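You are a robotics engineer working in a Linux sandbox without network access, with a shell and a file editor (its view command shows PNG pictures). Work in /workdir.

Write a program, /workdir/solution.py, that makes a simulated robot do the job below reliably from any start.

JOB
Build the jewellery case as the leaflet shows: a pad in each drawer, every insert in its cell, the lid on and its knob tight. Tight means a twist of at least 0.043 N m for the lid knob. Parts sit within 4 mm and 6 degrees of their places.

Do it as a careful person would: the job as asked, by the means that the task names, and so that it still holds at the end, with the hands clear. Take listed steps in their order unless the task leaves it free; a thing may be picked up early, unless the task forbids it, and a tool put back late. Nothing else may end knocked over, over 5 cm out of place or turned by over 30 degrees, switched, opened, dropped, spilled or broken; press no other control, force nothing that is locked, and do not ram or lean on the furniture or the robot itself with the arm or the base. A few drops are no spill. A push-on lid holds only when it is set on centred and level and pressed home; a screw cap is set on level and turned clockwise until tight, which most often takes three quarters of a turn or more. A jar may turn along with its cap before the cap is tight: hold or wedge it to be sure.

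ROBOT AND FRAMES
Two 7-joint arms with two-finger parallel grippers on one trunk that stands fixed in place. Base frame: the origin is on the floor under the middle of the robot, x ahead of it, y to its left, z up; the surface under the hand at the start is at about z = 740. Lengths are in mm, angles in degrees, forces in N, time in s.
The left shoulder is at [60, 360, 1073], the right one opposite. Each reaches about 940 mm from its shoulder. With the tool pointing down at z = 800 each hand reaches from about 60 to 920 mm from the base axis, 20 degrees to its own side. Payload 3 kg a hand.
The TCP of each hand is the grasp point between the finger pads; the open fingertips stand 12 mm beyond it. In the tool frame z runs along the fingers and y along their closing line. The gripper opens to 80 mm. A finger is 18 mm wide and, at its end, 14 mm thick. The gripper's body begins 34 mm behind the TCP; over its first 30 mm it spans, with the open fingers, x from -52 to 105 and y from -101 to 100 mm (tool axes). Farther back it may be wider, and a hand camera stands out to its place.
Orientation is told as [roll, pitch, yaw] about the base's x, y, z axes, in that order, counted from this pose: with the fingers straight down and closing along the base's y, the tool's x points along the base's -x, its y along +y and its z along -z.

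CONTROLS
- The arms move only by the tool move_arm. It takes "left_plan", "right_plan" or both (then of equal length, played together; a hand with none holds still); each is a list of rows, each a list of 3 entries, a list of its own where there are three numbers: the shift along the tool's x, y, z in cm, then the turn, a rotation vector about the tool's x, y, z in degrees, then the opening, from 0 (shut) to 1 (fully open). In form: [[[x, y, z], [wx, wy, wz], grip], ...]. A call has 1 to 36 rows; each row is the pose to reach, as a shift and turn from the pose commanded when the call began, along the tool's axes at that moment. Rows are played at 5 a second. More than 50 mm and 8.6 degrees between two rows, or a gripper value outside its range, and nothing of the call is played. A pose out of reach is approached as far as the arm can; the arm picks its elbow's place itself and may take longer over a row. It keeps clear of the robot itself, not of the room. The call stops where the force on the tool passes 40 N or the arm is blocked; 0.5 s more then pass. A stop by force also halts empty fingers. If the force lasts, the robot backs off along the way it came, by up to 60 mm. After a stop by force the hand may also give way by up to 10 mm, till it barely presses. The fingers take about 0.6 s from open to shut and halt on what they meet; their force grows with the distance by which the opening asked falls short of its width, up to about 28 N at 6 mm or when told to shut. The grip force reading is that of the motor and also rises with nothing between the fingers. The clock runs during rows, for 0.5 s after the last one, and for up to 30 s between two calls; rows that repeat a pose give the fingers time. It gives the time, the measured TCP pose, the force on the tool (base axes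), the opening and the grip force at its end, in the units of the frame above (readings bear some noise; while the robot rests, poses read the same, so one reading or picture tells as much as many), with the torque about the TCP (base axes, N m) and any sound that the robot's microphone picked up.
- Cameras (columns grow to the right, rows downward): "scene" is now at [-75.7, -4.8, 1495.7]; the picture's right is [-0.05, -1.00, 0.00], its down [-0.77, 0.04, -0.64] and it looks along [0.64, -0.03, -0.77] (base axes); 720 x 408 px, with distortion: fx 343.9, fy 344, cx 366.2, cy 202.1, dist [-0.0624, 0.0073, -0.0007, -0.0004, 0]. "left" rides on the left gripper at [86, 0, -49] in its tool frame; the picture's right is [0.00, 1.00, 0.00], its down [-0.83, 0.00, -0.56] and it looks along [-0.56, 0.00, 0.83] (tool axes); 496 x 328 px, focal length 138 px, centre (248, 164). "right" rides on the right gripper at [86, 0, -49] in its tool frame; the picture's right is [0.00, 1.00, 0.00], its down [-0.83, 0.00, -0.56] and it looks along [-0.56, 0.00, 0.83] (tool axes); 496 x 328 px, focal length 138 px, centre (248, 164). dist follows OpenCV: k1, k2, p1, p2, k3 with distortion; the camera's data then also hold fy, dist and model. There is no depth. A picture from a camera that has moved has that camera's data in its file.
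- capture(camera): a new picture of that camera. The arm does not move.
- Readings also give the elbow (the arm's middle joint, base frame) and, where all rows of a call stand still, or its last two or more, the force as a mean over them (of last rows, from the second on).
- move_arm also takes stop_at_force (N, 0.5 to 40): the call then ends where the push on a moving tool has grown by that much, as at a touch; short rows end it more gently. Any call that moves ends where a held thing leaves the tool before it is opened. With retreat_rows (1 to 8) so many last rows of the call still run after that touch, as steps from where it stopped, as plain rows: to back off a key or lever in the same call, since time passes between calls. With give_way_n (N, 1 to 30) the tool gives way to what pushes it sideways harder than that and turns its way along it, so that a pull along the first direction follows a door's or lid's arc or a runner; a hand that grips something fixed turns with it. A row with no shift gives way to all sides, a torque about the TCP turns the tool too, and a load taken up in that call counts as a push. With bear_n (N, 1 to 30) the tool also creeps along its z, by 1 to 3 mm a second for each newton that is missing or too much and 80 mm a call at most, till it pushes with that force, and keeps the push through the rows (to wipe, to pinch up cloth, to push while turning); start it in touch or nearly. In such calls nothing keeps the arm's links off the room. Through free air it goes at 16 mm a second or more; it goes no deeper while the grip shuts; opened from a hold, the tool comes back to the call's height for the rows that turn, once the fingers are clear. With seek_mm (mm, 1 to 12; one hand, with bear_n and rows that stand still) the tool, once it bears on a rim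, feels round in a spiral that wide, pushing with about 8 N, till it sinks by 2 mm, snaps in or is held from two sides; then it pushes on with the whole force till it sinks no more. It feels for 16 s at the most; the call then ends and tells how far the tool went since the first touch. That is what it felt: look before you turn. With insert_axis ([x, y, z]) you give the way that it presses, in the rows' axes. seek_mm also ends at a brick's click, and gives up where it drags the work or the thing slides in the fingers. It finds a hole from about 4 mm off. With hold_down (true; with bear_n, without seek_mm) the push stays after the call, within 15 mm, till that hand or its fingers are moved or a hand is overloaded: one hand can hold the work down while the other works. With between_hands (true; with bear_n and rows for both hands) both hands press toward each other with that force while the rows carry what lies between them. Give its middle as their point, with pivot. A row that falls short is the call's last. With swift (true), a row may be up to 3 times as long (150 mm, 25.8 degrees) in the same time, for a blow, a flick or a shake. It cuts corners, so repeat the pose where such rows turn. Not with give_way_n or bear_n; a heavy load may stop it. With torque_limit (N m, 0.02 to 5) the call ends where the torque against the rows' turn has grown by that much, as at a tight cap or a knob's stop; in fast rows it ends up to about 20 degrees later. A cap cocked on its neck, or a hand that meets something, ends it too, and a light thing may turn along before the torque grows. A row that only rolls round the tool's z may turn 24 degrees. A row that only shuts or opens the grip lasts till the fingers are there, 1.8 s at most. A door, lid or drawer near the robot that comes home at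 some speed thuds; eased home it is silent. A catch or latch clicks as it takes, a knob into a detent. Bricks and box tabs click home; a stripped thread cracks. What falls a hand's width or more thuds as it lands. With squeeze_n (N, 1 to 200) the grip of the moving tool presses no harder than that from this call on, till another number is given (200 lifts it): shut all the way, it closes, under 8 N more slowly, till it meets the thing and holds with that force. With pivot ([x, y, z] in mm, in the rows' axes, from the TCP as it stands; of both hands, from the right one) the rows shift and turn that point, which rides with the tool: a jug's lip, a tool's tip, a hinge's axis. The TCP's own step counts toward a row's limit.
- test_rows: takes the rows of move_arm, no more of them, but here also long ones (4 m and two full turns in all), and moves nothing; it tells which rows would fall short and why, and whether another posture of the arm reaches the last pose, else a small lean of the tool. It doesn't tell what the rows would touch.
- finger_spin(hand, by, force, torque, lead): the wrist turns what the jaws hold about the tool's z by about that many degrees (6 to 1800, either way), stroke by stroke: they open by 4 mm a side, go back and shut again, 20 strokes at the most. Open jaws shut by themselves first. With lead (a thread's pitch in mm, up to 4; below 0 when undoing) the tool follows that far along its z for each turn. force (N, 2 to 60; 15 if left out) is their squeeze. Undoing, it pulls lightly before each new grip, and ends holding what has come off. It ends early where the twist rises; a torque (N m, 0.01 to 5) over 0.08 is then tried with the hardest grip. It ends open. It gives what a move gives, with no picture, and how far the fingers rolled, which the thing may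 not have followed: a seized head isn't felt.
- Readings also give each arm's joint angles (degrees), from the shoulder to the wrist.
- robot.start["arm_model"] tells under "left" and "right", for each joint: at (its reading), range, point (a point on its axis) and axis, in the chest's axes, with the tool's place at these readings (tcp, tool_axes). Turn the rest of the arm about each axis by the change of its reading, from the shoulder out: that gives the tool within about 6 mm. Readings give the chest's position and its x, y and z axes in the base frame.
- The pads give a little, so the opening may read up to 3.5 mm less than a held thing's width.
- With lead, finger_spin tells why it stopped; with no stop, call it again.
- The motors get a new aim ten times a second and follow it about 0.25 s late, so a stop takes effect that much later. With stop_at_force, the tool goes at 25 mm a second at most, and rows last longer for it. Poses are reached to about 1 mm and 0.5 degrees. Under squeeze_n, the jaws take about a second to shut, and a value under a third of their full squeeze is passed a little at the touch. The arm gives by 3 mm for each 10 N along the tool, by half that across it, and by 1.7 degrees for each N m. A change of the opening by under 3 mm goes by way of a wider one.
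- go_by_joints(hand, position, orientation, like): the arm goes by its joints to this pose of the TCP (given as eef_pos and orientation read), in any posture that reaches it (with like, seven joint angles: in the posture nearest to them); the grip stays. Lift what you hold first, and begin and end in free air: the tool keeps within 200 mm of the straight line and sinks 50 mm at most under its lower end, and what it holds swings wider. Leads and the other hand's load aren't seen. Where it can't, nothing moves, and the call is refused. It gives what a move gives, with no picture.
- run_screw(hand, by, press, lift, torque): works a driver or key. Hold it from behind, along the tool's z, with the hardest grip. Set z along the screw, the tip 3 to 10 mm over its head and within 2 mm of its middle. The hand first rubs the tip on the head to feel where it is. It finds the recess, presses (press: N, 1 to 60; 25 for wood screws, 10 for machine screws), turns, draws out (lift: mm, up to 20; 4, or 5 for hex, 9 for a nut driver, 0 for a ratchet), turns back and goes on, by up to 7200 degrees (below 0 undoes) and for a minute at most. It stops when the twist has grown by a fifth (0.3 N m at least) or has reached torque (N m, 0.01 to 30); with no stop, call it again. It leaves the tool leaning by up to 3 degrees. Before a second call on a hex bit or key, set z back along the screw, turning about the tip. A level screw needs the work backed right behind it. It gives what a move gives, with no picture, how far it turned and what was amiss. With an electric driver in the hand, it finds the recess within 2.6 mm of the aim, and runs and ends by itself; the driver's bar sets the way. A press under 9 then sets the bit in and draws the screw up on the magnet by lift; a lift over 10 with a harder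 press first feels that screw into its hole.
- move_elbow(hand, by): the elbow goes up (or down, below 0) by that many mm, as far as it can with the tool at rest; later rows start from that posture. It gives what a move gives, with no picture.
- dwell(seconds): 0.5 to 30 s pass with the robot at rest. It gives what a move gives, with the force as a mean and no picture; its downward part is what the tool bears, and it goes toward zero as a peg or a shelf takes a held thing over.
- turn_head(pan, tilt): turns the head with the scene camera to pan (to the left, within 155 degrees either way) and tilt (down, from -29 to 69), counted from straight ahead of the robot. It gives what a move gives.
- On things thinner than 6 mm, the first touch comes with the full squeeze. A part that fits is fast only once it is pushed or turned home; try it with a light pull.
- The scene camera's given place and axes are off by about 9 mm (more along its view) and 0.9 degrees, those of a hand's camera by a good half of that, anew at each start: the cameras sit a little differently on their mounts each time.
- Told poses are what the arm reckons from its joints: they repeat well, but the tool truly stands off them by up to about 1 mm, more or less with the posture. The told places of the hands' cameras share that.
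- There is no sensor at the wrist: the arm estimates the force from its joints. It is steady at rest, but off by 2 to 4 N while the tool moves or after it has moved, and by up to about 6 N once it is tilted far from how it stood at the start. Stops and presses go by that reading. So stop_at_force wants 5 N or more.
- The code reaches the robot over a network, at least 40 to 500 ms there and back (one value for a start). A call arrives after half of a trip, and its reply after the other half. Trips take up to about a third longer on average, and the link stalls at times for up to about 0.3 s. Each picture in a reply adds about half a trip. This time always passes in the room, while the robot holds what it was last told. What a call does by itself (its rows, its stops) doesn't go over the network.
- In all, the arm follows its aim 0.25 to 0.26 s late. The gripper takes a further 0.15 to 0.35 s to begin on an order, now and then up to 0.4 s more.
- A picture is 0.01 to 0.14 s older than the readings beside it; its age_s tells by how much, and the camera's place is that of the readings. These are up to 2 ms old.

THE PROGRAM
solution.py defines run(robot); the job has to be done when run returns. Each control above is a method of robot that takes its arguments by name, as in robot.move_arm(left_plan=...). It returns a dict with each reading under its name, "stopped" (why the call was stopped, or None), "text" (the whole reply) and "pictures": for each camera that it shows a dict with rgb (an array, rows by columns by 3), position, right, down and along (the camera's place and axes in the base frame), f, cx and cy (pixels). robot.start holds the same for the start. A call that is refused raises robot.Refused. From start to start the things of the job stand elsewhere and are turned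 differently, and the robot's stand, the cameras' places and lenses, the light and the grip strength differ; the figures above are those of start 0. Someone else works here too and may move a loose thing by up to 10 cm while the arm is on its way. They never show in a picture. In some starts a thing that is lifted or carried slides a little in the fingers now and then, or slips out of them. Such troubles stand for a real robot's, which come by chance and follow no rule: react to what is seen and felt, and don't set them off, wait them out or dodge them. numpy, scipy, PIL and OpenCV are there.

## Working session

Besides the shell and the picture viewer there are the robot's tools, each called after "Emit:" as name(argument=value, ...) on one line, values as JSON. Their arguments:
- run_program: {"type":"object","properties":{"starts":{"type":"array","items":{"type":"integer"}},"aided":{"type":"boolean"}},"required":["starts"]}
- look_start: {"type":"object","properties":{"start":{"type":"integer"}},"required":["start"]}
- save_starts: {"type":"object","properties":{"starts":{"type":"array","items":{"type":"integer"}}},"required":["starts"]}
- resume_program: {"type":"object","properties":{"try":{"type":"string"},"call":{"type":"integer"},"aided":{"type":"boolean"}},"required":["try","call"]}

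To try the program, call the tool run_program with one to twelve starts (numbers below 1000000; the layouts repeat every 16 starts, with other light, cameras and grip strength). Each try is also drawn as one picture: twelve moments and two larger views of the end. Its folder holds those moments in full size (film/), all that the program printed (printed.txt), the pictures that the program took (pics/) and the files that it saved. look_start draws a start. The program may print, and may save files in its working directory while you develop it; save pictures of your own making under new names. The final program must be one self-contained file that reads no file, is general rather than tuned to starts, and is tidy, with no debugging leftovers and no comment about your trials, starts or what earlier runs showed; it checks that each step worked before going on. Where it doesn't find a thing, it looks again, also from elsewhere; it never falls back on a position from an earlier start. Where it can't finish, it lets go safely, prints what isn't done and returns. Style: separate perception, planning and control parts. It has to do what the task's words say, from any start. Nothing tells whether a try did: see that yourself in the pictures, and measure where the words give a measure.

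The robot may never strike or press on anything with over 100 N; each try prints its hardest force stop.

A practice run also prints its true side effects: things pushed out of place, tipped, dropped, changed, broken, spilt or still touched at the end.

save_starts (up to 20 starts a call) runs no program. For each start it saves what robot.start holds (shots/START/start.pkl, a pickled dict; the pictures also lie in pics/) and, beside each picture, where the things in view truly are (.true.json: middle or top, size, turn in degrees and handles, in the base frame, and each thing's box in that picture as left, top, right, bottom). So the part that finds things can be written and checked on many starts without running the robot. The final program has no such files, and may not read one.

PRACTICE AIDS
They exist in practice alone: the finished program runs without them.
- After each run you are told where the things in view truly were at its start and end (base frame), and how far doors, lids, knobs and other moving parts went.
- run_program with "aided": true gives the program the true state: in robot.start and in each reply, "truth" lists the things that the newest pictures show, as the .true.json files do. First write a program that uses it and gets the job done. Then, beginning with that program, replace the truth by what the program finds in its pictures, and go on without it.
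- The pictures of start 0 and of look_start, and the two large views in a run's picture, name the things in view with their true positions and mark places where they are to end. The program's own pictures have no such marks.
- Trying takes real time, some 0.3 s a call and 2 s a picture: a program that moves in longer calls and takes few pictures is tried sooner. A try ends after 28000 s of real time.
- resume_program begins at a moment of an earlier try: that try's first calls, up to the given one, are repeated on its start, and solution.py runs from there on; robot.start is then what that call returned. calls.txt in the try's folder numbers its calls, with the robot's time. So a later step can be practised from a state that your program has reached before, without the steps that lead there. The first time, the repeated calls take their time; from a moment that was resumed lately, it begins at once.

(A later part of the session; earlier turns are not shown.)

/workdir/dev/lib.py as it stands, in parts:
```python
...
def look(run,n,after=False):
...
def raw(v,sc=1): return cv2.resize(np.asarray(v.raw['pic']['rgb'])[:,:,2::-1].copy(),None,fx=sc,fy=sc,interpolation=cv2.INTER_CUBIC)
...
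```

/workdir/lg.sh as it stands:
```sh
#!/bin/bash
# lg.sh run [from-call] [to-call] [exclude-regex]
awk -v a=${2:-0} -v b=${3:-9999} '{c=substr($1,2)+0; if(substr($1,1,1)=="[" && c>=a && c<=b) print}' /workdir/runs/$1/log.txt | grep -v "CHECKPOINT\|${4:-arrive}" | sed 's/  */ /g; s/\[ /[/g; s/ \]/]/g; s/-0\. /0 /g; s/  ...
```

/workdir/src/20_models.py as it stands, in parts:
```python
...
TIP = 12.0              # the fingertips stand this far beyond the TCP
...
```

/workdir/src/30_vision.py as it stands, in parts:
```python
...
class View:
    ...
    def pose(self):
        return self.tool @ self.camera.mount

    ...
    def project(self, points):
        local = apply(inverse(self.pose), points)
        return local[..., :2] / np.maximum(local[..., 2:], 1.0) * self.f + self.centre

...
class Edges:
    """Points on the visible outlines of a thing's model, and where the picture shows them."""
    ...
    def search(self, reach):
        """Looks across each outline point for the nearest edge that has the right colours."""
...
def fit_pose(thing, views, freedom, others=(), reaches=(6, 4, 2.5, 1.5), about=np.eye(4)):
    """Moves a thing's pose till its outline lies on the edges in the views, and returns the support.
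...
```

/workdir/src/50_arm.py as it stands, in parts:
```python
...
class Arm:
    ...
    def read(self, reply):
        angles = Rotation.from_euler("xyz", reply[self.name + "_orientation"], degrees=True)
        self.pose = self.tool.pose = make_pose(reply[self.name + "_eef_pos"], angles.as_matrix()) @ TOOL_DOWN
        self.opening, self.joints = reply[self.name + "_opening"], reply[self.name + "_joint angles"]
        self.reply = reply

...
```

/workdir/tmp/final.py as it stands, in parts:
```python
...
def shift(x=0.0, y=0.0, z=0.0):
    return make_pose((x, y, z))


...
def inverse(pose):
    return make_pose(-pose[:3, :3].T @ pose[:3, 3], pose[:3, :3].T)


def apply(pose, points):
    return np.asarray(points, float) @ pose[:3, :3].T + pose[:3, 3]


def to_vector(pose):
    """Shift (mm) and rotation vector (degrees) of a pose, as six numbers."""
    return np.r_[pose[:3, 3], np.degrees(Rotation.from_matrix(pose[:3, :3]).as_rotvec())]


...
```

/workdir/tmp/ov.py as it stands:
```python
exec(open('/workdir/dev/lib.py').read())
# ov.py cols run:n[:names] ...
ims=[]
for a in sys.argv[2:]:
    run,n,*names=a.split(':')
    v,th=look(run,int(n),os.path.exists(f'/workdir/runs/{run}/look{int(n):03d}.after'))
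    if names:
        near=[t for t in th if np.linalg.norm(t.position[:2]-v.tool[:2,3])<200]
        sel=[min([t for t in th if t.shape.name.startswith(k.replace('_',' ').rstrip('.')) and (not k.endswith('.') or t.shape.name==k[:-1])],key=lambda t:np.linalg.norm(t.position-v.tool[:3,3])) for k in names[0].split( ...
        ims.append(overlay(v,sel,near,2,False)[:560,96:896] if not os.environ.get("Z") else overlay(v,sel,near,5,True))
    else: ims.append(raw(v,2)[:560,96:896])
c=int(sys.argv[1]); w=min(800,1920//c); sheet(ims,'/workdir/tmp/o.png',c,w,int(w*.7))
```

View /workdir/tmp/o.png

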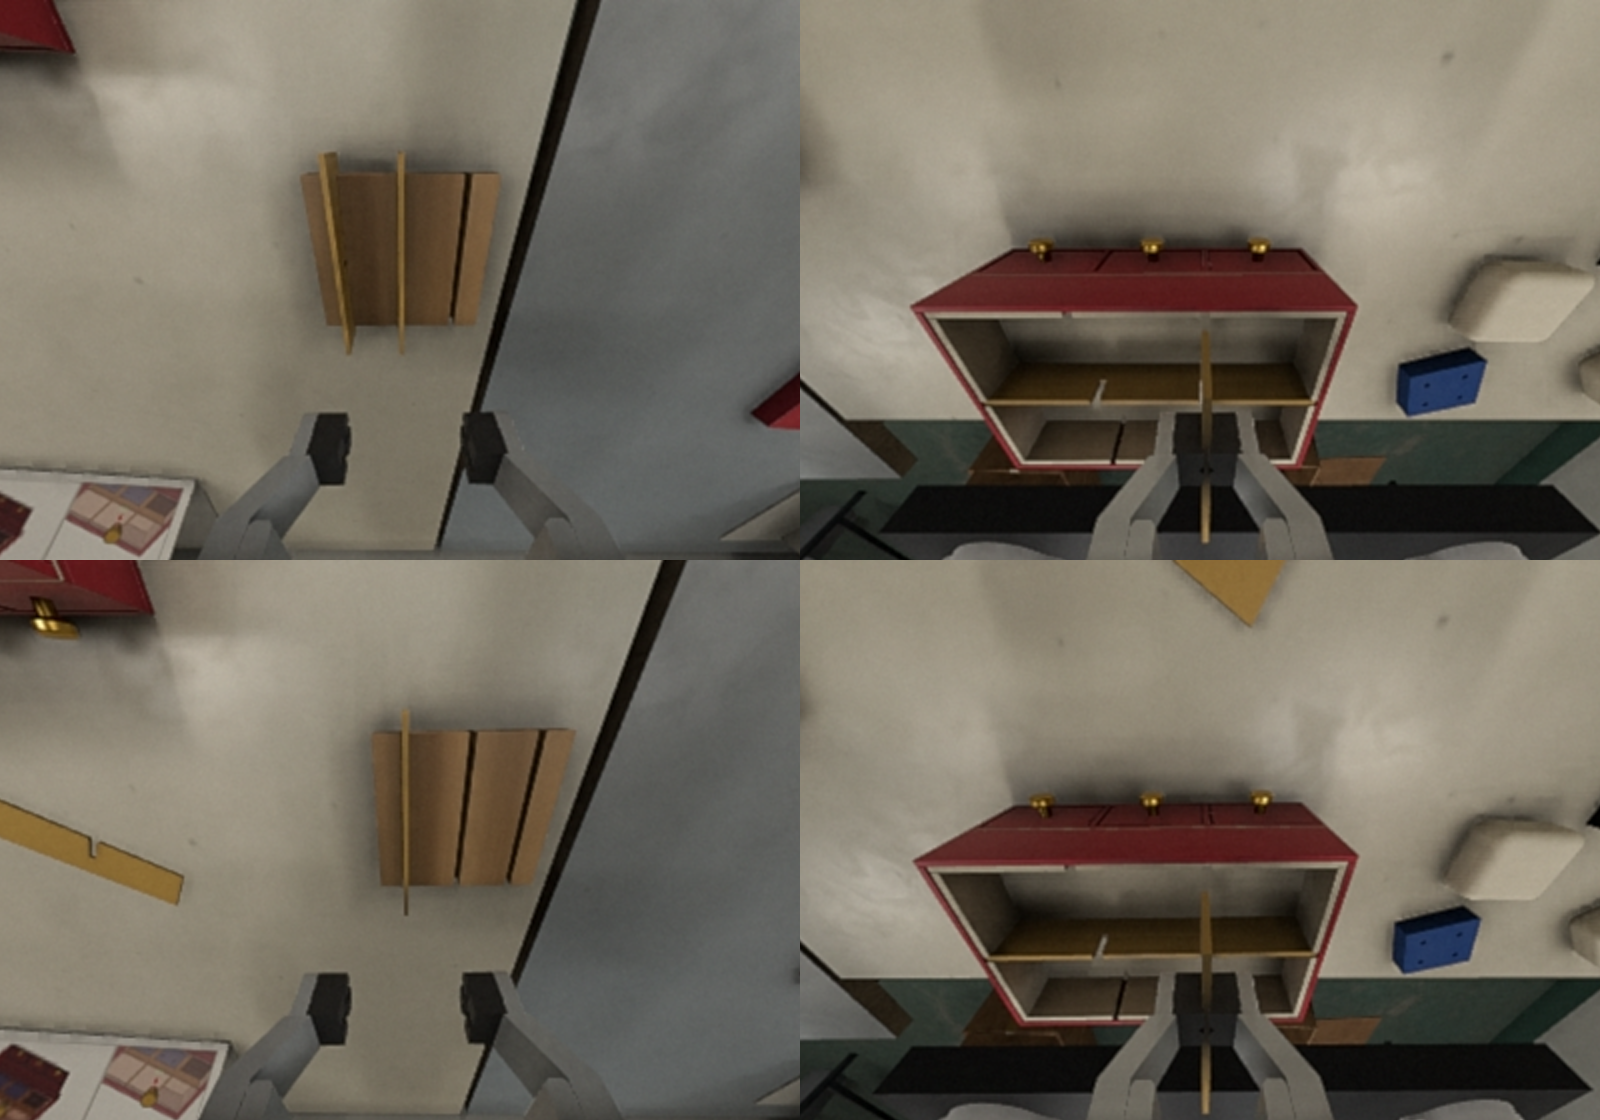

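```bash
cd /workdir && cat > tmp/dv.py <<'EOF'
exec(open('/workdir/dev/lib.py').read())
import re
ims=[]
for run in sorted(glob.glob('/workdir/runs/028_*')+glob.glob('/workdir/runs/030_*')):
    run=os.path.basename(run); L=open(f'/workdir/runs/{run}/log.txt').read().split('\n')
    for k,l in enumerate(L):
        if ' grip ' in l and 'divider' in l:
            m=next((x for x in L[k:k+8] if 'measure case' in x),None)
            if not m: continue
            n=int(m.split(' v')[-1]); sh=[x.split('short')[-1] for x in L[k:k+22] if '] short' in x][:1]
            v,th=look(run,n,True); t=next((t for t in th if t.carried),None)
            if t is None: continue
            seat=t.seat; about=inverse(seat)@shift(z=TIP/2)
            before=t.pose
            e=Edges(v,t,th,1.0).search(3); 
            s=fit_pose(t,[v],np.array((3,0.02,6,0.02,6,0.02)),th,(7,4,2.5,1.5),about)
            d=to_vector(inverse(before@about)@t.pose@about)
            print(run[-8:],n,t.shape.name[:5],'grip at %.0f'%(inverse(seat)[0,3]),round(s,2),d[[0,2,4]],sh)
EOF
python tmp/dv.py
```

```text
_start68 45 long  grip at 0 1.0 [ 0.18  1.1  -0.21] [' 0.10']
_start68 48 short grip at -20 0.0 [0.04 0.   0.03] [' 0.35']
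_start68 51 short grip at -20 0.0 [-0.   -0.    0.07] [' 0.18']
_start69 41 long  grip at -0 1.0 [-0.03  3.71 -0.97] [' 0.70']
_start69 44 short grip at -20 0.0 [-0.08 -0.   -0.06] [' 0.36']
_start69 47 short grip at -21 0.0 [-0.05 -0.   -0.03] [' 1.78']
_start71 57 long  grip at -0 0.86 [ 0.17 -2.03  0.15] [' 0.30']
_start71 60 short grip at -20 0.0 [ 0.37 -0.87  0.53] [' 0.13']
_start71 63 short grip at -19 0.0 [ 0.55 -0.01  0.39] [' 0.26']
_start72 43 long  grip at 0 0.72 [ 0.56 -4.53  2.09] [' 0.09']
_start72 46 short grip at -19 1.0 [0.24 0.   0.18] [' 0.44']
_start72 49 short grip at -21 1.0 [0.2  0.24 0.07] [' 0.31']
_start73 43 long  grip at 0 0.89 [ 0.64 -3.31 -0.67] [' 0.51']
_start73 46 short grip at -20 0.0 [0.58 0.18 0.39] [' 0.51']
_start73 49 short grip at -20 0.0 [ 0.31 -0.    0.26] [' 0.75']
_start74 68 long  grip at 0 1.0 [ 1.38 -0.29  0.57] [' 0.39']
_start74 71 short grip at -19 0.0 [ 0.29 -0.74  0.62] [' 0.29']
_start74 74 short grip at -19 0.0 [ 0.34 -0.7   0.61] [' 0.02']
_start76 43 long  grip at -0 1.0 [ 1.38 -4.15  2.61] [' 0.59']
_start76 46 short grip at -20 0.0 [0.17 0.01 0.15] [' 0.28']
_start76 49 short grip at -20 0.0 [0.12 0.   0.11] [' 0.28']
_start77 48 long  grip at 0 1.0 [ 0.92 -3.39  0.35] [' 0.29']
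_start77 51 short grip at -19 0.0 [ 0.41 -0.33  0.48] [' 0.35']
_start77 54 short grip at -19 0.0 [0.3  0.01 0.25] [' 0.31']
_start78 46 long  grip at 0 1.0 [ 0.41  0.52 -0.01] [' 0.29']
_start78 49 short grip at -20 1.0 [0.22 0.06 0.15] [' 0.58']
_start78 52 short grip at -20 0.0 [ 0.18 -0.    0.16] [' 0.10']
_start79 43 long  grip at 0 0.83 [ 0.73 -0.5   1.1 ] [' 0.51']
_start79 46 short grip at -20 0.0 [0.4  0.42 0.14] [' 0.62']
_start79 49 short grip at -20 0.0 [ 0.31 -0.16  0.31] [' 0.63']
_start80 44 long  grip at 1 0.98 [0.35 1.54 0.51] [' -0.11']
_start80 47 short grip at -20 0.75 [-0.51 -1.39  0.23] [' 0.38']
_start80 50 short grip at -20 0.0 [-0.18 -1.13  0.31] [' 0.17']
_start81 41 long  grip at 0 1.0 [ 0.74  4.81 -3.3 ] [' 4.30']
_start81 44 short grip at -20 0.0 [-0.09  0.34 -0.21] [' 0.60']
_start81 47 short grip at -20 0.0 [-0.21 -0.   -0.18] [' 0.06']
_start82 54 long  grip at 0 1.0 [0.44 1.49 0.27] [' 0.10']
_start82 57 short grip at -19 0.0 [ 0.14  0.32 -0.02] [' 0.33']
_start82 60 short grip at -20 0.0 [ 0.11 -0.    0.05] [' 0.37']
_start83 42 long  grip at 0 1.0 [0.73 2.93 0.34] [' 0.10']
_start83 45 short grip at -20 0.0 [-0.19 -0.02  0.09] [' 0.37']
_start83 48 short grip at -20 0.0 [ 0.04  0.83 -0.03] [' 0.41']
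_start84 50 long  grip at 0 0.84 [ 0.67 -0.36  1.52] [' 0.20']
_start84 53 short grip at -20 0.0 [0.26 0.   0.14] [' 25.59']
_start84 61 short grip at -20 0.0 [0.14 0.   0.09] [' 0.37']
_start85 42 long  grip at 0 1.0 [ 0.14 -0.16  0.05] [' 0.29']
_start85 45 short grip at -20 0.0 [0.09 0.   0.08] [' 0.42']
_start85 48 short grip at -20 0.0 [0.09 0.   0.1 ] [' 0.28']
_start86 42 long  grip at -0 1.0 [-0.08  1.19  1.03] [' 0.50']
_start86 45 short grip at -20 1.0 [0.2  0.18 0.08] [' 0.80']
_start86 48 short grip at -20 1.0 [0.14 0.   0.09] [' 0.49']
_start87 151 long  grip at -0 1.0 [ 0.31  0.6  -1.37] [' 1.90']
_start87 154 short grip at -20 0.0 [-0.08  0.   -0.09] [' 0.36']
_start87 157 short grip at -20 0.0 [-0.13 -0.   -0.13] [' -0.31']
_start88 43 long  grip at 0 1.0 [-0.    0.44  0.44] [' 0.00']
_start88 46 short grip at -20 0.0 [0.23 0.55 0.15] [' 0.36']
_start88 49 short grip at -19 0.0 [0.33 0.01 0.36] [' 0.30']
_start89 43 long  grip at -0 1.0 [ 0.23 -0.75 -0.21] [' 0.39']
_start89 46 short grip at -19 1.0 [ 0.15 -0.02  0.1 ] [' 0.38']
_start89 49 short grip at -19 0.0 [0.11 0.   0.13] [' -0.06']
_start90 43 long  grip at 1 0.85 [ 1.1  -1.14  2.61] [' 0.80']
_start90 46 short grip at -19 1.0 [ 0.22 -0.    0.17] [' 0.36']
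_start90 49 short grip at -19 1.0 [ 0.19 -0.    0.15] [' 0.39']
_start91 43 long  grip at 0 0.98 [ 0.2   3.41 -0.53] [' 0.58']
_start91 46 short grip at -20 0.0 [-0.74 -0.04 -0.43] [' 0.72']
_start91 49 short grip at -20 0.0 [-0.46  0.24 -0.49] [' 0.27']
_start92 43 long  grip at -1 0.75 [ 1.06  8.71 -1.46] [' 0.20']
_start92 46 short grip at -20 0.22 [ 0.    0.29 -0.13] [' -0.00']
_start92 49 short grip at -19 0.0 [-0.22 -0.52  0.01] [' 0.49']
```

```bash
cd /workdir && cat > tmp/z.py <<'EOF'
exec(open('/workdir/dev/lib.py').read())
ims=[]
for n in (53,61):
    v,th=look('030_start84',n,True); t=next(t for t in th if t.carried)
    im=raw(v,6); P=(v.project(apply(t.pose,t.shape.vertices))+.5)*6-.5
    for q in P: cv2.circle(im,tuple(int(a) for a in q),3,(0,255,0),-1)
    ims.append(im[850:1800,1300:1750]); print(to_vector(t.seat))
cv2.imwrite('/workdir/tmp/o.png',np.hstack(ims))
EOF
python tmp/z.py
```

```text
[ -19.86    0.     23.83   -0.   -179.9     0.  ]
[-19.82   0.    24.6    0.   179.7    0.  ]
```

View /workdir/tmp/o.png

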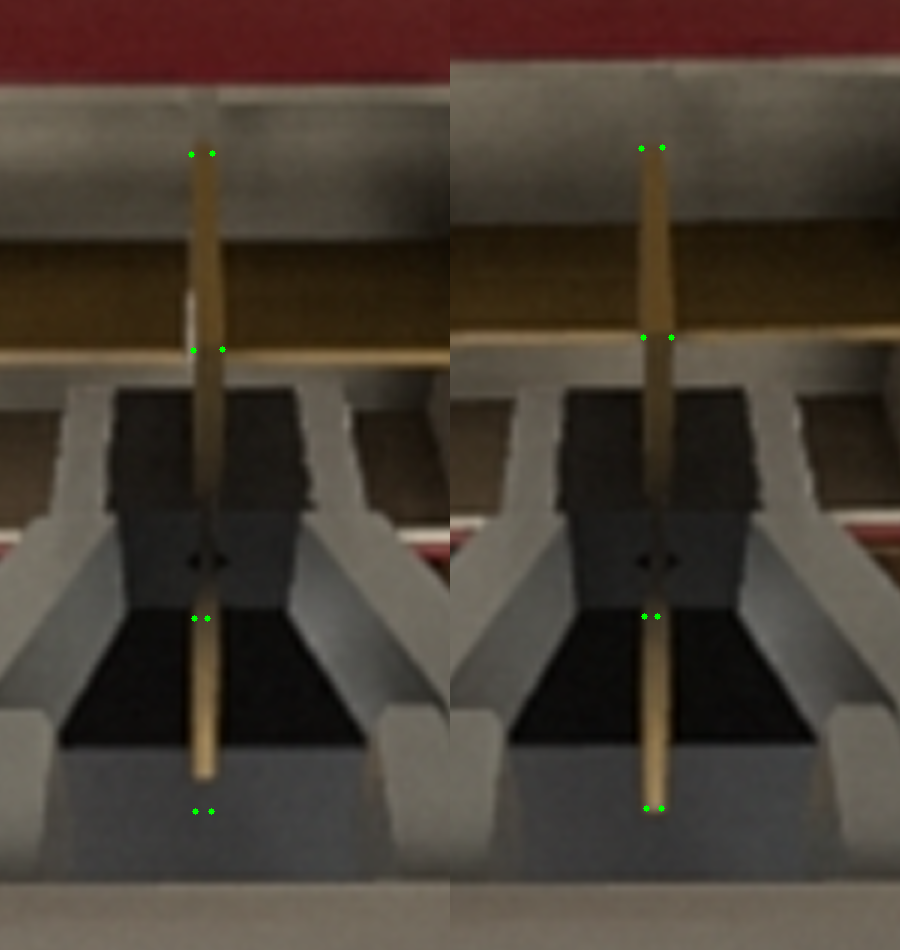

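```bash
cd /workdir && grep -n "pillow\|lengthwise" runs/030_start91/log.txt | sed 's/  */ /g' | cut -c1-150; echo; grep -n -i "force" runs/030_start86/calls.txt | grep -v stop_at_force | head; head -3 runs/030_start86/calls.txt; grep -n "STOPPED" runs/030_start8[68]/log.txt | cut -c1-250
```

```text
331:[387 766] fill a watch pillow (0.00,right,[ 432.81 -267.54 740. ])
335:[391 772] standing watch pillow 0.52 [-0.39 -0.98 0. 0. -0. 90.64] v66
336:[391 772] lengthwise 2.25
338:[395 780] grip watch pillow 31.80 46.30 5.80
345:[403 796] excess watch pillow -0.02
347:[404 796] fill a watch pillow None
348:[404 796] aside watch pillow (2.65,right,[ 520. -580.])
350:[406 800] standing watch pillow 0.55 [-0.42 -0.54 -0. 0. -0. 89.87] v68
351:[406 800] lengthwise 2.00
353:[410 809] grip watch pillow 35.60 48.60 3.90
356:[414 816] fill a watch pillow (0.00,right,[ 520. -580. 740.])
360:[420 830] standing watch pillow 0.31 [ 0.28 3.6 0. 0. 0. -0.01] v70
361:[420 830] lengthwise -5.00
363:[420 830] fill a watch pillow (0.00,right,[ 520.15 -576.53 740. ])
367:[426 845] standing watch pillow 1.00 [ 4.88 -0.25 -0. 0. -0. 89.82] v72
368:[426 845] lengthwise 2.25
370:[430 853] grip watch pillow 35.60 46.30 4.60
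382:[444 880] excess watch pillow -1.11

1 3.0 s move_arm
2 6.0 s move_arm
3 9.7 s move_arm
runs/030_start88/log.txt:268:[315 658] STOPPED stopped in row 15 (right hand): the held thing left the tool; the commanded pose is now the measured one
runs/030_start88/log.txt:425:[487 1015] STOPPED stopped in row 1 (right hand): the force on the tool passed its limit at 40 N (the readings are from after the stop); the commanded pose is now the measured one
```

```bash
cd /workdir && W=200 ./lg.sh 030_start87 120 260 "JOINTS\|arrive\|CHECKP" | head -70; grep "turn over" runs/030_start87/log.txt | sed 's/  */ /g' | cut -c1-170
```

```text
122 feel [0 0 -11.5] [0.2 -0.1 -11.1] [0.2 1.2 -1.2] False
122 short 0.40
126 feel [0. 0 -36.] [0.3 -0.6 -32.6] [-0.6 -1.3 -1.9] True
126 excess drawer pad 0.40
127 fill a drawer in its bay (0.41,right,[759.98 -174.66 740.])
130 standing drawer 0.96 [0.54 -0.36 0 0 0 -0.18] v24
132 feel [0.34 -0.02 -27.9] [0.4 -0.6 -27.5] [-2.1 -0.6 0.4] False
133 grip drawer 49.80 50.40 6.10
135 feel [-0.64 0.36 -16.7] [0. 0.2 -3.9] [-1.1 -0.6 -1.3] True
137 search ring roll ()
137 SETBACK something is in the drawer's way
139 feel [1.45 -0.53 -24.] [0.6 0 -0.7] [-0.6 -0.5 -0.6] True
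150 fallen 129.04 0.91 ([696.75 -236.16 763.99],11.64)
158 fallen 243.83 0.91 ([696.43 -236.28 764.93],10.91)
158 options 134 (0.70,0.70,0.70)
158 turn over drawer right [0. 0 -9.85] lean 3.40 10.38 tilt 10.91 0.00 0.00 [700. -235.]
162 feel [-1.22 2.16 -41.71] [-1.1 2.1 -41.7] [-0.5 -2.6 -0.2] False
163 grip drawer 50.50 50.40 8.00
166 feel [-0.33 -0.56 -25.05] [0.2 -0.4 -15.4] [-0.6 -1.2 0.4] True
177 fallen 129.21 0.92 ([700.82 -235.16 763.51],10.93)
185 fallen 247.25 0.90 ([700.62 -235.18 764.37],10.04)
185 options 140 (0.70,0.70,0.70)
185 turn over drawer right [0. 0 -9.47] lean 3.25 9.50 tilt 10.04 0.00 0.00 [700. -235.]
188 feel [-1.1 1.98 -40.] [-1.2 1.8 -40.1] [-1.4 -1.1 -0.1] False
189 grip drawer 50.20 50.40 7.80
192 feel [0.35 0.06 -25.77] [0.9 0.6 -16.4] [0.1 -1.2 1.7] True
203 fallen 138.27 0.85 ([700.79 -234.88 764.14],10.79)
211 fallen 240.35 0.91 ([700.82 -235.17 764.11],10.03)
211 options 141 (0.70,0.70,0.70)
211 turn over drawer right [0. 0 -9.49] lean 3.06 9.56 tilt 10.03 0.00 0.00 [700. -235.]
214 feel [-1.07 1.88 -40.49] [-1.6 2. -40.5] [-1.2 -1.8 -0.8] False
215 grip drawer 50.20 50.40 7.40
218 feel [-0.02 -0.03 -25.67] [-0.4 -0.3 -5.8] [-0.3 -1.5 0.] True
229 fallen 132.17 0.92 ([698.94 -235.96 763.41],10.59)
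237 fallen 239.78 0.92 ([698.75 -236.15 764.04],9.83)
237 options 140 (0.70,0.70,0.70)
237 turn over drawer right [0. 0 -9.44] lean 2.75 9.44 tilt 9.83 0.00 0.00 [700. -235.]
241 feel [-0.96 1.7 -40.7] [-0.7 1.6 -40.9] [-0.5 0 -0.3] False
242 grip drawer 50.20 50.40 8.20
245 feel [0.18 -0.18 -25.65] [0.1 -0.6 -16.2] [-1.2 0.2 0.5] True
256 fallen 132.31 0.85 ([700.25 -235.66 763.25],10.32)
[158 417] turn over drawer right [ 0. 0. -9.85] lean 3.40 10.38 tilt 10.91 0.00 0.00 [ 700. -235.]
[185 493] turn over drawer right [ 0. 0. -9.47] lean 3.25 9.50 tilt 10.04 0.00 0.00 [ 700. -235.]
[211 565] turn over drawer right [ 0. 0. -9.49] lean 3.06 9.56 tilt 10.03 0.00 0.00 [ 700. -235.]
[237 637] turn over drawer right [ 0. 0. -9.44] lean 2.75 9.44 tilt 9.83 0.00 0.00 [ 700. -235.]
[264 714] turn over drawer right [ 0. 0. -9.38] lean 2.74 9.31 tilt 9.70 0.00 0.00 [ 700. -235.]
[291 791] turn over drawer right [ 0. 0. -9.37] lean 2.99 9.27 tilt 9.74 0.00 0.00 [ 700. -235.]
[318 869] turn over drawer right [ 0. 0. -9.59] lean 1.39 9.78 tilt 9.88 0.00 0.00 [ 700. -235.]
[344 944] turn over drawer right [ 0. 0. -9.55] lean 1.28 9.68 tilt 9.77 0.00 0.00 [ 700. -235.]
[370 1019] turn over drawer right [ 0. 0. -9.61] lean 1.02 9.83 tilt 9.88 0.00 0.00 [ 700. -235.]
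[397 1094] turn over drawer right [ 0. 0. -10.11] lean 1.27 4.12 tilt 4.32 0.00 0.00 [ 700. -235.]
[424 1173] turn over drawer right [ 0. 0. -10.26] lean 1.07 4.37 tilt 4.49 0.00 0.00 [ 700. -235.]
[450 1248] turn over drawer right [ 0. 0. -9.87] lean 1.42 3.72 tilt 3.98 0.00 0.00 [ 700. -235.]
```

```bash
cd /workdir && W=200 ./lg.sh 030_start87 0 137 "JOINTS\|arrive\|CHECKP\|feel\|short\|excess\|grip" | head -70;  W=200 ./lg.sh 030_start87 450 520 "JOINTS\|arrive\|CHECKP" | head -40; python tmp/ov.py 3 030_start87:24 030_start87:25:drawer.,ring 030_start87:26:drawer.,ring 030_start87:30:drawer.,ring 030_start87:31:drawer.,ring 030_start87:32:drawer.,ring
```

```text
23 site 14 12.71 ([560. 60.],15.00)
23 aside drawer (3.83,right,[760. -175.])
25 standing drawer 0.92 [0.97 -0.92 0 0 0 0.1] v10
35 standing case 0.72 [0.02 0.53 0 0 0 -0.04] v11
43 fill a pad in a drawer None
43 aside drawer pad (3.40,left,[775. 125.])
45 standing drawer pad 1.00 [-0.55 -0.49 0 0 0 0.15] v12
52 fill a pad in a drawer (0.88,left,[775. 125. 740.])
54 standing drawer 1.00 [-0.34 -0.16 0 0 0 -0.19] v13
56 standing drawer pad 1.00 [0.72 0.04 0 0 0 0.01] v14
61 measure drawer pad 0.50 [0 0 0.1 0 -0.17 0.] v15
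61 measure drawer 0.91 [0.15 -0.27 0 0 0 0.09] v15
68 fill a pad in a drawer None
68 aside drawer pad (9.00,left,[490. 245.])
70 standing drawer pad 1.00 [0.29 -0.04 0 0 0 -0.34] v16
77 fill a pad in a drawer (2.07,right,[490. 245. 740.])
81 standing drawer 0.96 [0.32 0.02 0 0 0 0.22] v17
83 standing drawer pad 1.00 [0.55 0.06 0 0 0 -0.26] v18
89 measure drawer pad 0.44 [0 0 2.66 0 -0.29 -0.] v19
89 measure drawer 0.78 [0.02 0 0 0 0 0.06] v19
98 fill a pad in a drawer None
98 aside drawer pad (5.48,left,[790. 140.])
101 standing drawer pad 1.00 [-0.19 -1.38 0 0 0 -0.18] v20
108 fill a pad in a drawer (1.04,left,[790. 140. 740.])
110 standing drawer 0.98 [-0.24 0.49 0 0 0 -0.07] v21
112 standing drawer pad 1.00 [0.11 0.02 0 0 0 0.45] v22
117 measure drawer pad 0.51 [0 0 0.31 0 -0.09 -0.] v23
117 measure drawer 0.88 [0.03 0.08 0 0 0 -0.05] v23
127 fill a drawer in its bay (0.41,right,[759.98 -174.66 740.])
130 standing drawer 0.96 [0.54 -0.36 0 0 0 -0.18] v24
137 search ring roll ()
137 SETBACK something is in the drawer's way
450 fallen 254.92 0.81 ([700.08 -234.55 758.59],3.98)
450 options 162 (0.60,0.60,0.60)
450 turn over drawer right [0. 0 -9.87] lean 1.42 3.72 tilt 3.98 0.00 0.00 [700. -235.]
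454 feel [-0.44 0.78 -36.38] [0.2 0.7 -36.8] [-0.9 -0.3 0.9] False
455 grip drawer 50.20 50.40 8.50
458 feel [0.84 -0.58 -25.38] [1. -0.6 -20.7] [-2.4 -0.1 -0.2] True
469 fallen 148.92 0.91 ([700.47 -234.92 754.4],0.00)
477 fallen 284.77 0.78 ([700.23 -235.17 754.4],0.00)
477 fill a drawer in its bay (0.00,right,[700.23 -235.17 740.])
478 wound (41.40,48.10,-81.10,109.30,51.40,70.90,32.60)
479 unwound right (-9.70,14.40,-16.80,112.70,5.10,53.60,61.70)
481 standing drawer 0.85 [0.04 0.43 0 0 0 0.32] v130
481 search stud pad ([579.71 -193.05 740.])
481 search ring roll ([632.05 -254.2 740.])
483 feel [0.12 0.61 -26.8] [0.1 1.4 -26.4] [-2.1 -2.5 0.6] False
484 grip drawer 49.50 50.40 6.70
486 feel [0.96 -0.66 -12.] [1.4 -0.5 -11.8] [-0.5 -1.6 2.9] False
488 fill a drawer in its bay (0.40,right,[592.04 -59.58 740.])
490 standing case 0.85 [0.83 0.36 0 0 0 -0.04] v131
492 standing drawer 0.90 [0.72 -0.01 0 0 0 -0.45] v132
494 feel [-0.22 0.22 -18.86] [0.2 0.1 -19.1] [0.4 -0.7 1.5] False
495 grip drawer 49.20 50.40 7.40
498 drawer in [0.53 -75.1 4.7] [-2. 0.6 0.8] None
502 standing case 0.78 [0.97 0.13 0 0 0 0.41] v133
502 out 76.50
504 feel [0.25 -0.71 -17.86] [0.3 -0.5 -17.8] [-1.1 -2.1 0.2] False
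505 grip drawer 49.20 50.40 7.70
506 drawer in [0.62 -33.58 3.94] [-1.3 -1.5 -1.1] None
510 standing case 0.78 [0.07 0.11 0 0 0 0.08] v134
510 out 29.50
512 feel [-0.77 -0.14 -14.7] [-1.1 0.1 -14.3] [-3.2 -1.1 0.1] False
513 feel [-11.06 40. 0.] [-10.8 39.5 -0.1] [-0.6 -2.2 1.8] False
516 standing case 0.78 [-0.1 0.68 0 0 0 -0.07] v135
516 out -0.50
516 fill a drawer in its bay (0.75,left,[690.98 225.02 740.])
519 standing drawer 0.95 [0.72 0.37 0 0 0 0.04] v136
```

View /workdir/tmp/o.png

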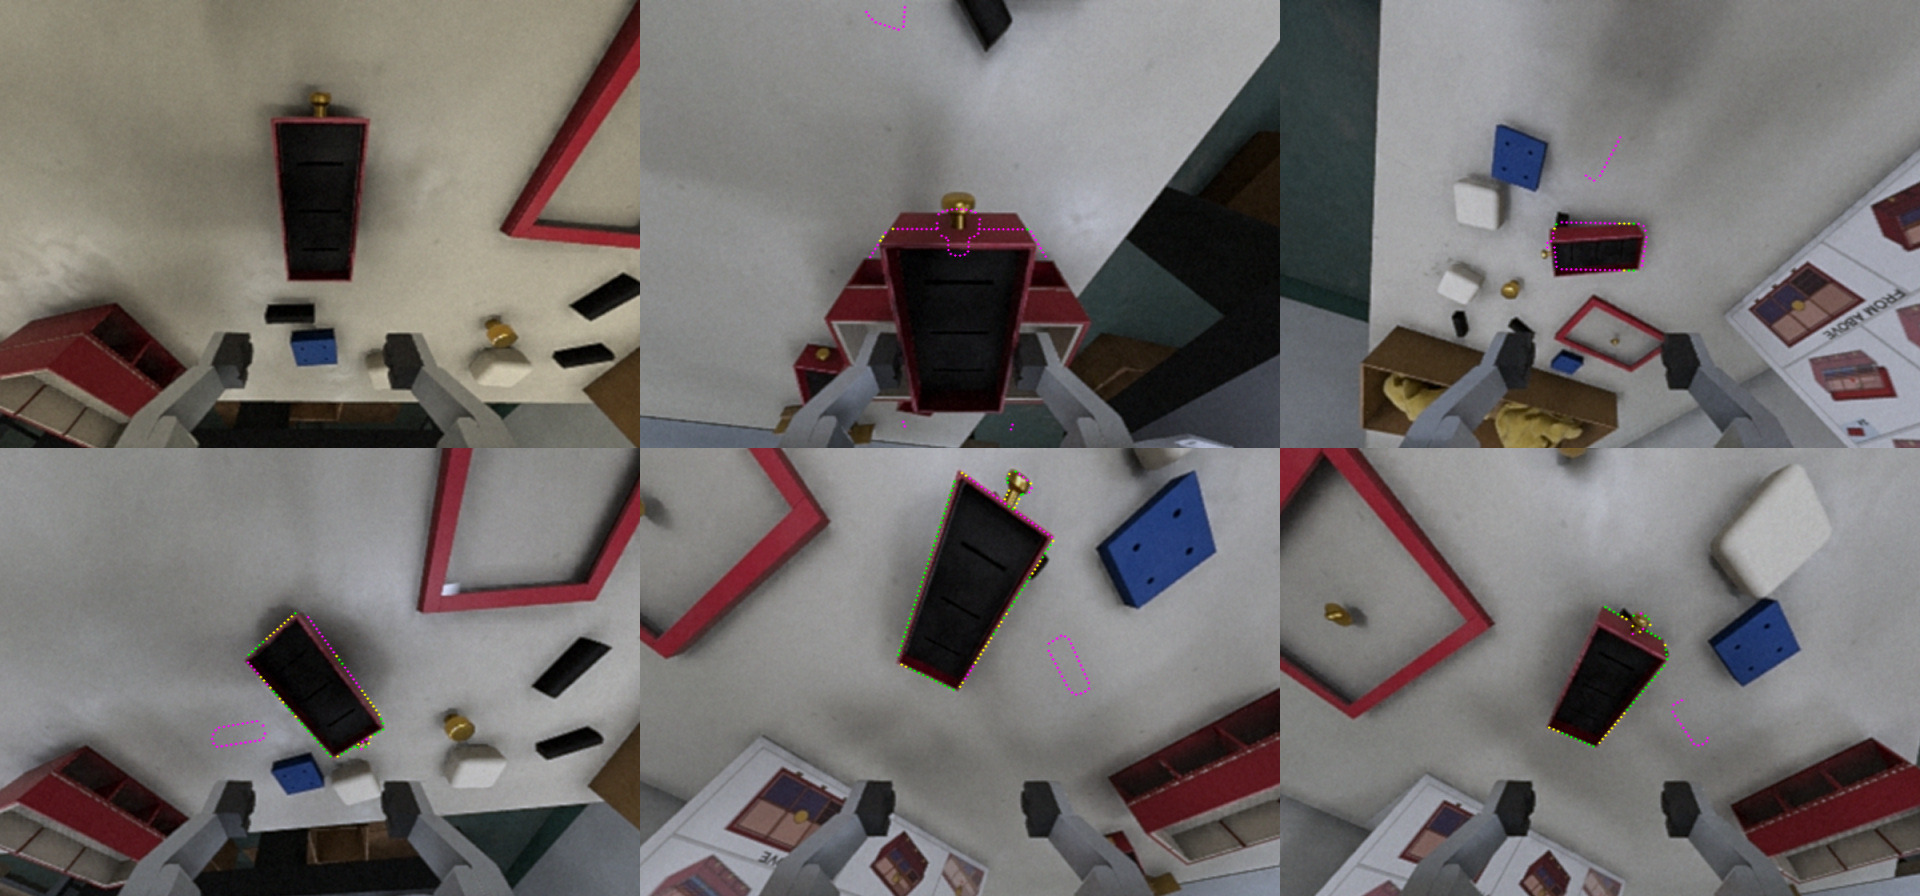

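```bash
cd /workdir && cat > tmp/pl.py <<'EOF'
import glob,re,os
for f in sorted(glob.glob('/workdir/runs/02[78]_*/log.txt')+glob.glob('/workdir/runs/030_*/log.txt')):
    L=open(f).read().split('\n'); out=[]
    for k,l in enumerate(L):
        if 'standing watch pillow' in l:
            s=l.split('pillow')[1].split()[0]; v=re.findall(r'-?\d+\.\d*',l.split('[')[2])
            out.append('%s(%.0f,%.0f)%s'%(s,float(v[0]),float(v[1]),L[k+1].split()[-1] if 'lengthw' in L[k+1] else 'x'))
        if 'grip watch' in l: out.append('G')
    print(f[14:25],' '.join(out))
EOF
python tmp/pl.py; echo; grep -h "search .* ()" runs/02[78]_*/log.txt runs/030_*/log.txt | awk '{$1="";$2="";print}' | sort | uniq -c; W=220 ./lg.sh 030_start88 478 528 "JOINTS\|CHECKP"; grep -n "feel\|seek" runs/030_start86/log.txt | python -c "
import sys,re
for l in sys.stdin:
    v=re.findall(r'\[([^\]]*)\]',l)
    try:
        f=[float(x) for x in v[-1].split()] if 'feel' in l else [float(x) for x in v[2].split()]
    except Exception: continue
    if max(map(abs,f))>6: print(l[:200].strip())
"
```

```text
027_start68 
027_start69 
027_start70 0.58(-0,3)2.75 G 0.65(2,2)2.50 G 0.19(3,-0)x 0.87(-1,1)-2.75 0.64(-0,2)5.75 G
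027_start71 0.68(-1,1)3.50 G 0.67(-1,0)-2.50 0.91(0,2)4.25 G 0.93(0,1)2.50 G
028_start68 0.77(1,0)3.00 G 0.59(1,1)2.00 G
028_start69 0.86(-1,-1)-1.75 0.95(-1,-1)-1.25 0.90(-0,1)1.75 G 0.91(1,2)5.25 G
028_start71 0.76(-0,3)2.75 G 0.63(-0,-0)-2.50 0.65(0,2)4.25 G
028_start72 0.53(-0,-2)2.50 G 0.66(-0,-0)1.75 G
028_start73 0.75(1,2)2.00 G 0.72(0,0)3.75 G 0.52(0,-0)-2.50 0.54(1,3)5.00 G
028_start74 0.79(-1,-1)2.75 G 0.97(-1,1)2.00 G 0.84(0,1)4.00 G
028_start75 
028_start76 0.95(2,1)3.00 G 0.58(0,-2)2.50 G
028_start77 0.64(4,-1)-1.75 0.64(1,1)4.75 G 0.96(-2,0)3.25 G 0.05(-6,1)x 0.81(1,-1)2.50 G 0.84(-2,-0)5.75 G
028_start78 0.80(-1,-1)-2.50 0.95(0,-0)5.25 G 0.57(2,1)2.50 G
028_start79 0.97(0,-3)2.00 G 0.67(1,-0)-1.50 0.64(-0,-2)3.50 G
028_start80 0.59(2,1)2.25 G 0.67(-2,-2)2.00 G
030_start81 0.96(-0,0)-2.75 0.96(-0,2)5.25 G 0.87(-1,-0)1.75 G 1.00(1,-3)3.75 G
030_start82 0.81(3,0)-2.25 0.91(-0,0)4.50 G 0.86(-2,-0)-2.25 0.56(0,2)4.25 G
030_start83 0.41(2,-0)2.00 G 0.85(2,1)2.00 G 1.00(0,0)4.25 G
030_start84 
030_start85 0.97(-1,1)1.75 G 0.92(2,-2)3.50 G
030_start86 0.84(-1,2)2.25 G 0.80(0,-2)2.75 G 0.87(-1,-2)5.25 G
030_start87 0.72(1,1)-3.00 1.00(0,-0)5.75 G 0.72(-0,-1)-2.25 0.98(-0,2)4.25 G
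030_start88 0.55(0,-2)3.25 G 0.60(0,-1)2.00 G
030_start89 0.88(0,0)1.25 G 0.53(-2,2)2.25 G 0.73(1,0)3.00 G
030_start90 0.75(-0,2)2.25 G 0.68(0,2)2.75 G 0.95(-1,-0)4.00 G
030_start91 0.52(-0,-1)2.25 G 0.55(-0,-1)2.00 G 0.31(0,4)-5.00 1.00(5,-0)2.25 G
030_start92 0.78(1,-1)-1.50 0.56(0,3)4.25 G 0.78(-1,0)2.00 G

      6   search drawer ()
      1   search drawer pad ()
      1   search ring roll ()
      5   search watch pillow ()
478 measure lid 0.38 [0.07 0 -0.61 0 -0.38 0.11] v85
478 measure case 0.80 [-0.62 -0.03 0 0 0 0.16] v85
479 arrive [0.75 0.81 0.68]
480 arrive [0.89 0.83 0.48]
481 arrive [0.37 0.46 0.38]
482 arrive [0.45 0.38 0.48]
483 arrive [0.45 0.33 0.48]
484 feel [0 0 -19.73] [-0.3 0 -17.] [-0.2 0.2 2.5] True
484 short -0.27
485 feel [0 0 -6.] [-0.5 -0.1 -0.2] [-0.6 2. 2.] True
487 STOPPED stopped in row 1 (right hand): the force on the tool passed its limit at 40 N (the readings are from after the stop); the commanded pose is now the measured one
490 feel [0. 0 -18.93] [0.1 -0.6 -16.2] [-1.2 0.8 -0.6] True
490 excess lid -0.27
491 fill the knob None
491 aside knob (2.52,right,[460. -535.])
493 standing knob 1.00 [0.58 0.14 0 0 0 0.] v86
495 feel [0.84 0.04 -22.88] [1.1 0 -22.7] [0.3 -1. -0.3] False
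496 grip knob 22.90 23.20 41.20
498 feel [-0.19 -0.36 -12.2] [0.2 -0.2 -12.] [-1.4 1.1 -0.8] False
500 fill the knob (1.00,right,[460. -535. 740.])
502 measure lid 0.76 [0.19 0.35 0.54 0 0 -0.1] v87
504 standing knob 0.85 [-0.66 -0.43 0 0 0 0.] v88
506 feel [0.54 0.12 -22.9] [0.5 0.5 -22.8] [-1.2 0.8 0.5] False
507 grip knob 22.70 23.20 40.70
510 measure lid 0.92 [0.04 0.07 0 0 0 0.04] v89
511 arrive [0.25 0.13 0.26]
512 feel [0 0 -22.59] [-0.1 -0.1 -20.] [0.5 -0.2 0.4] True
512 short -0.41
514 feel [0. 0 0.21] [0. 0 0.] [0.4 -0.6 -0.4] False
515 spin [438.4 -103.4 832.2] None (stops so far: 3, the hardest at 40 N,fingers rolled: 360.0,strokes: 4)
517 spin [438.2 -103.1 832.8] None (stops so far: 3, the hardest at 40 N,fingers rolled: 360.0,strokes: 4)
519 spin [437.4 -102.4 831.8] None (stops so far: 3, the hardest at 40 N,fingers rolled: 360.0,strokes: 4)
521 spin [437.7 -104. 832.5] the twist at the wrist rose to the torque asked for (stops so far: 3, the hardest at 40 N,fingers rolled: 323.0,strokes: 5,stopped: the twist at the wrist rose to the torque asked for)
523 spin [438.8 -103. 833.5] the twist at the wrist rose to the torque asked for (stops so far: 3, the hardest at 40 N,fingers rolled: 2.0,strokes: 2,stopped: the twist at the wrist rose to the torque asked for)
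526 feel [0. 0 -16.89] [-0.3 0.3 -13.8] [-2. -1.4 0.] True
526 excess knob 0.09
528 cpu 62.88
364:[417 883] feel [  0.     0.   -40.75] [ -0.6  -0.2 -38.5] [-4.6 -2.2 11.8] False
```

```bash
cd /workdir && Z=1 python tmp/ov.py 3 030_start91:68:watch 030_start91:70:watch 030_start91:72:watch 030_start91:68 030_start91:70 030_start91:72
```

```text
(no output)
```

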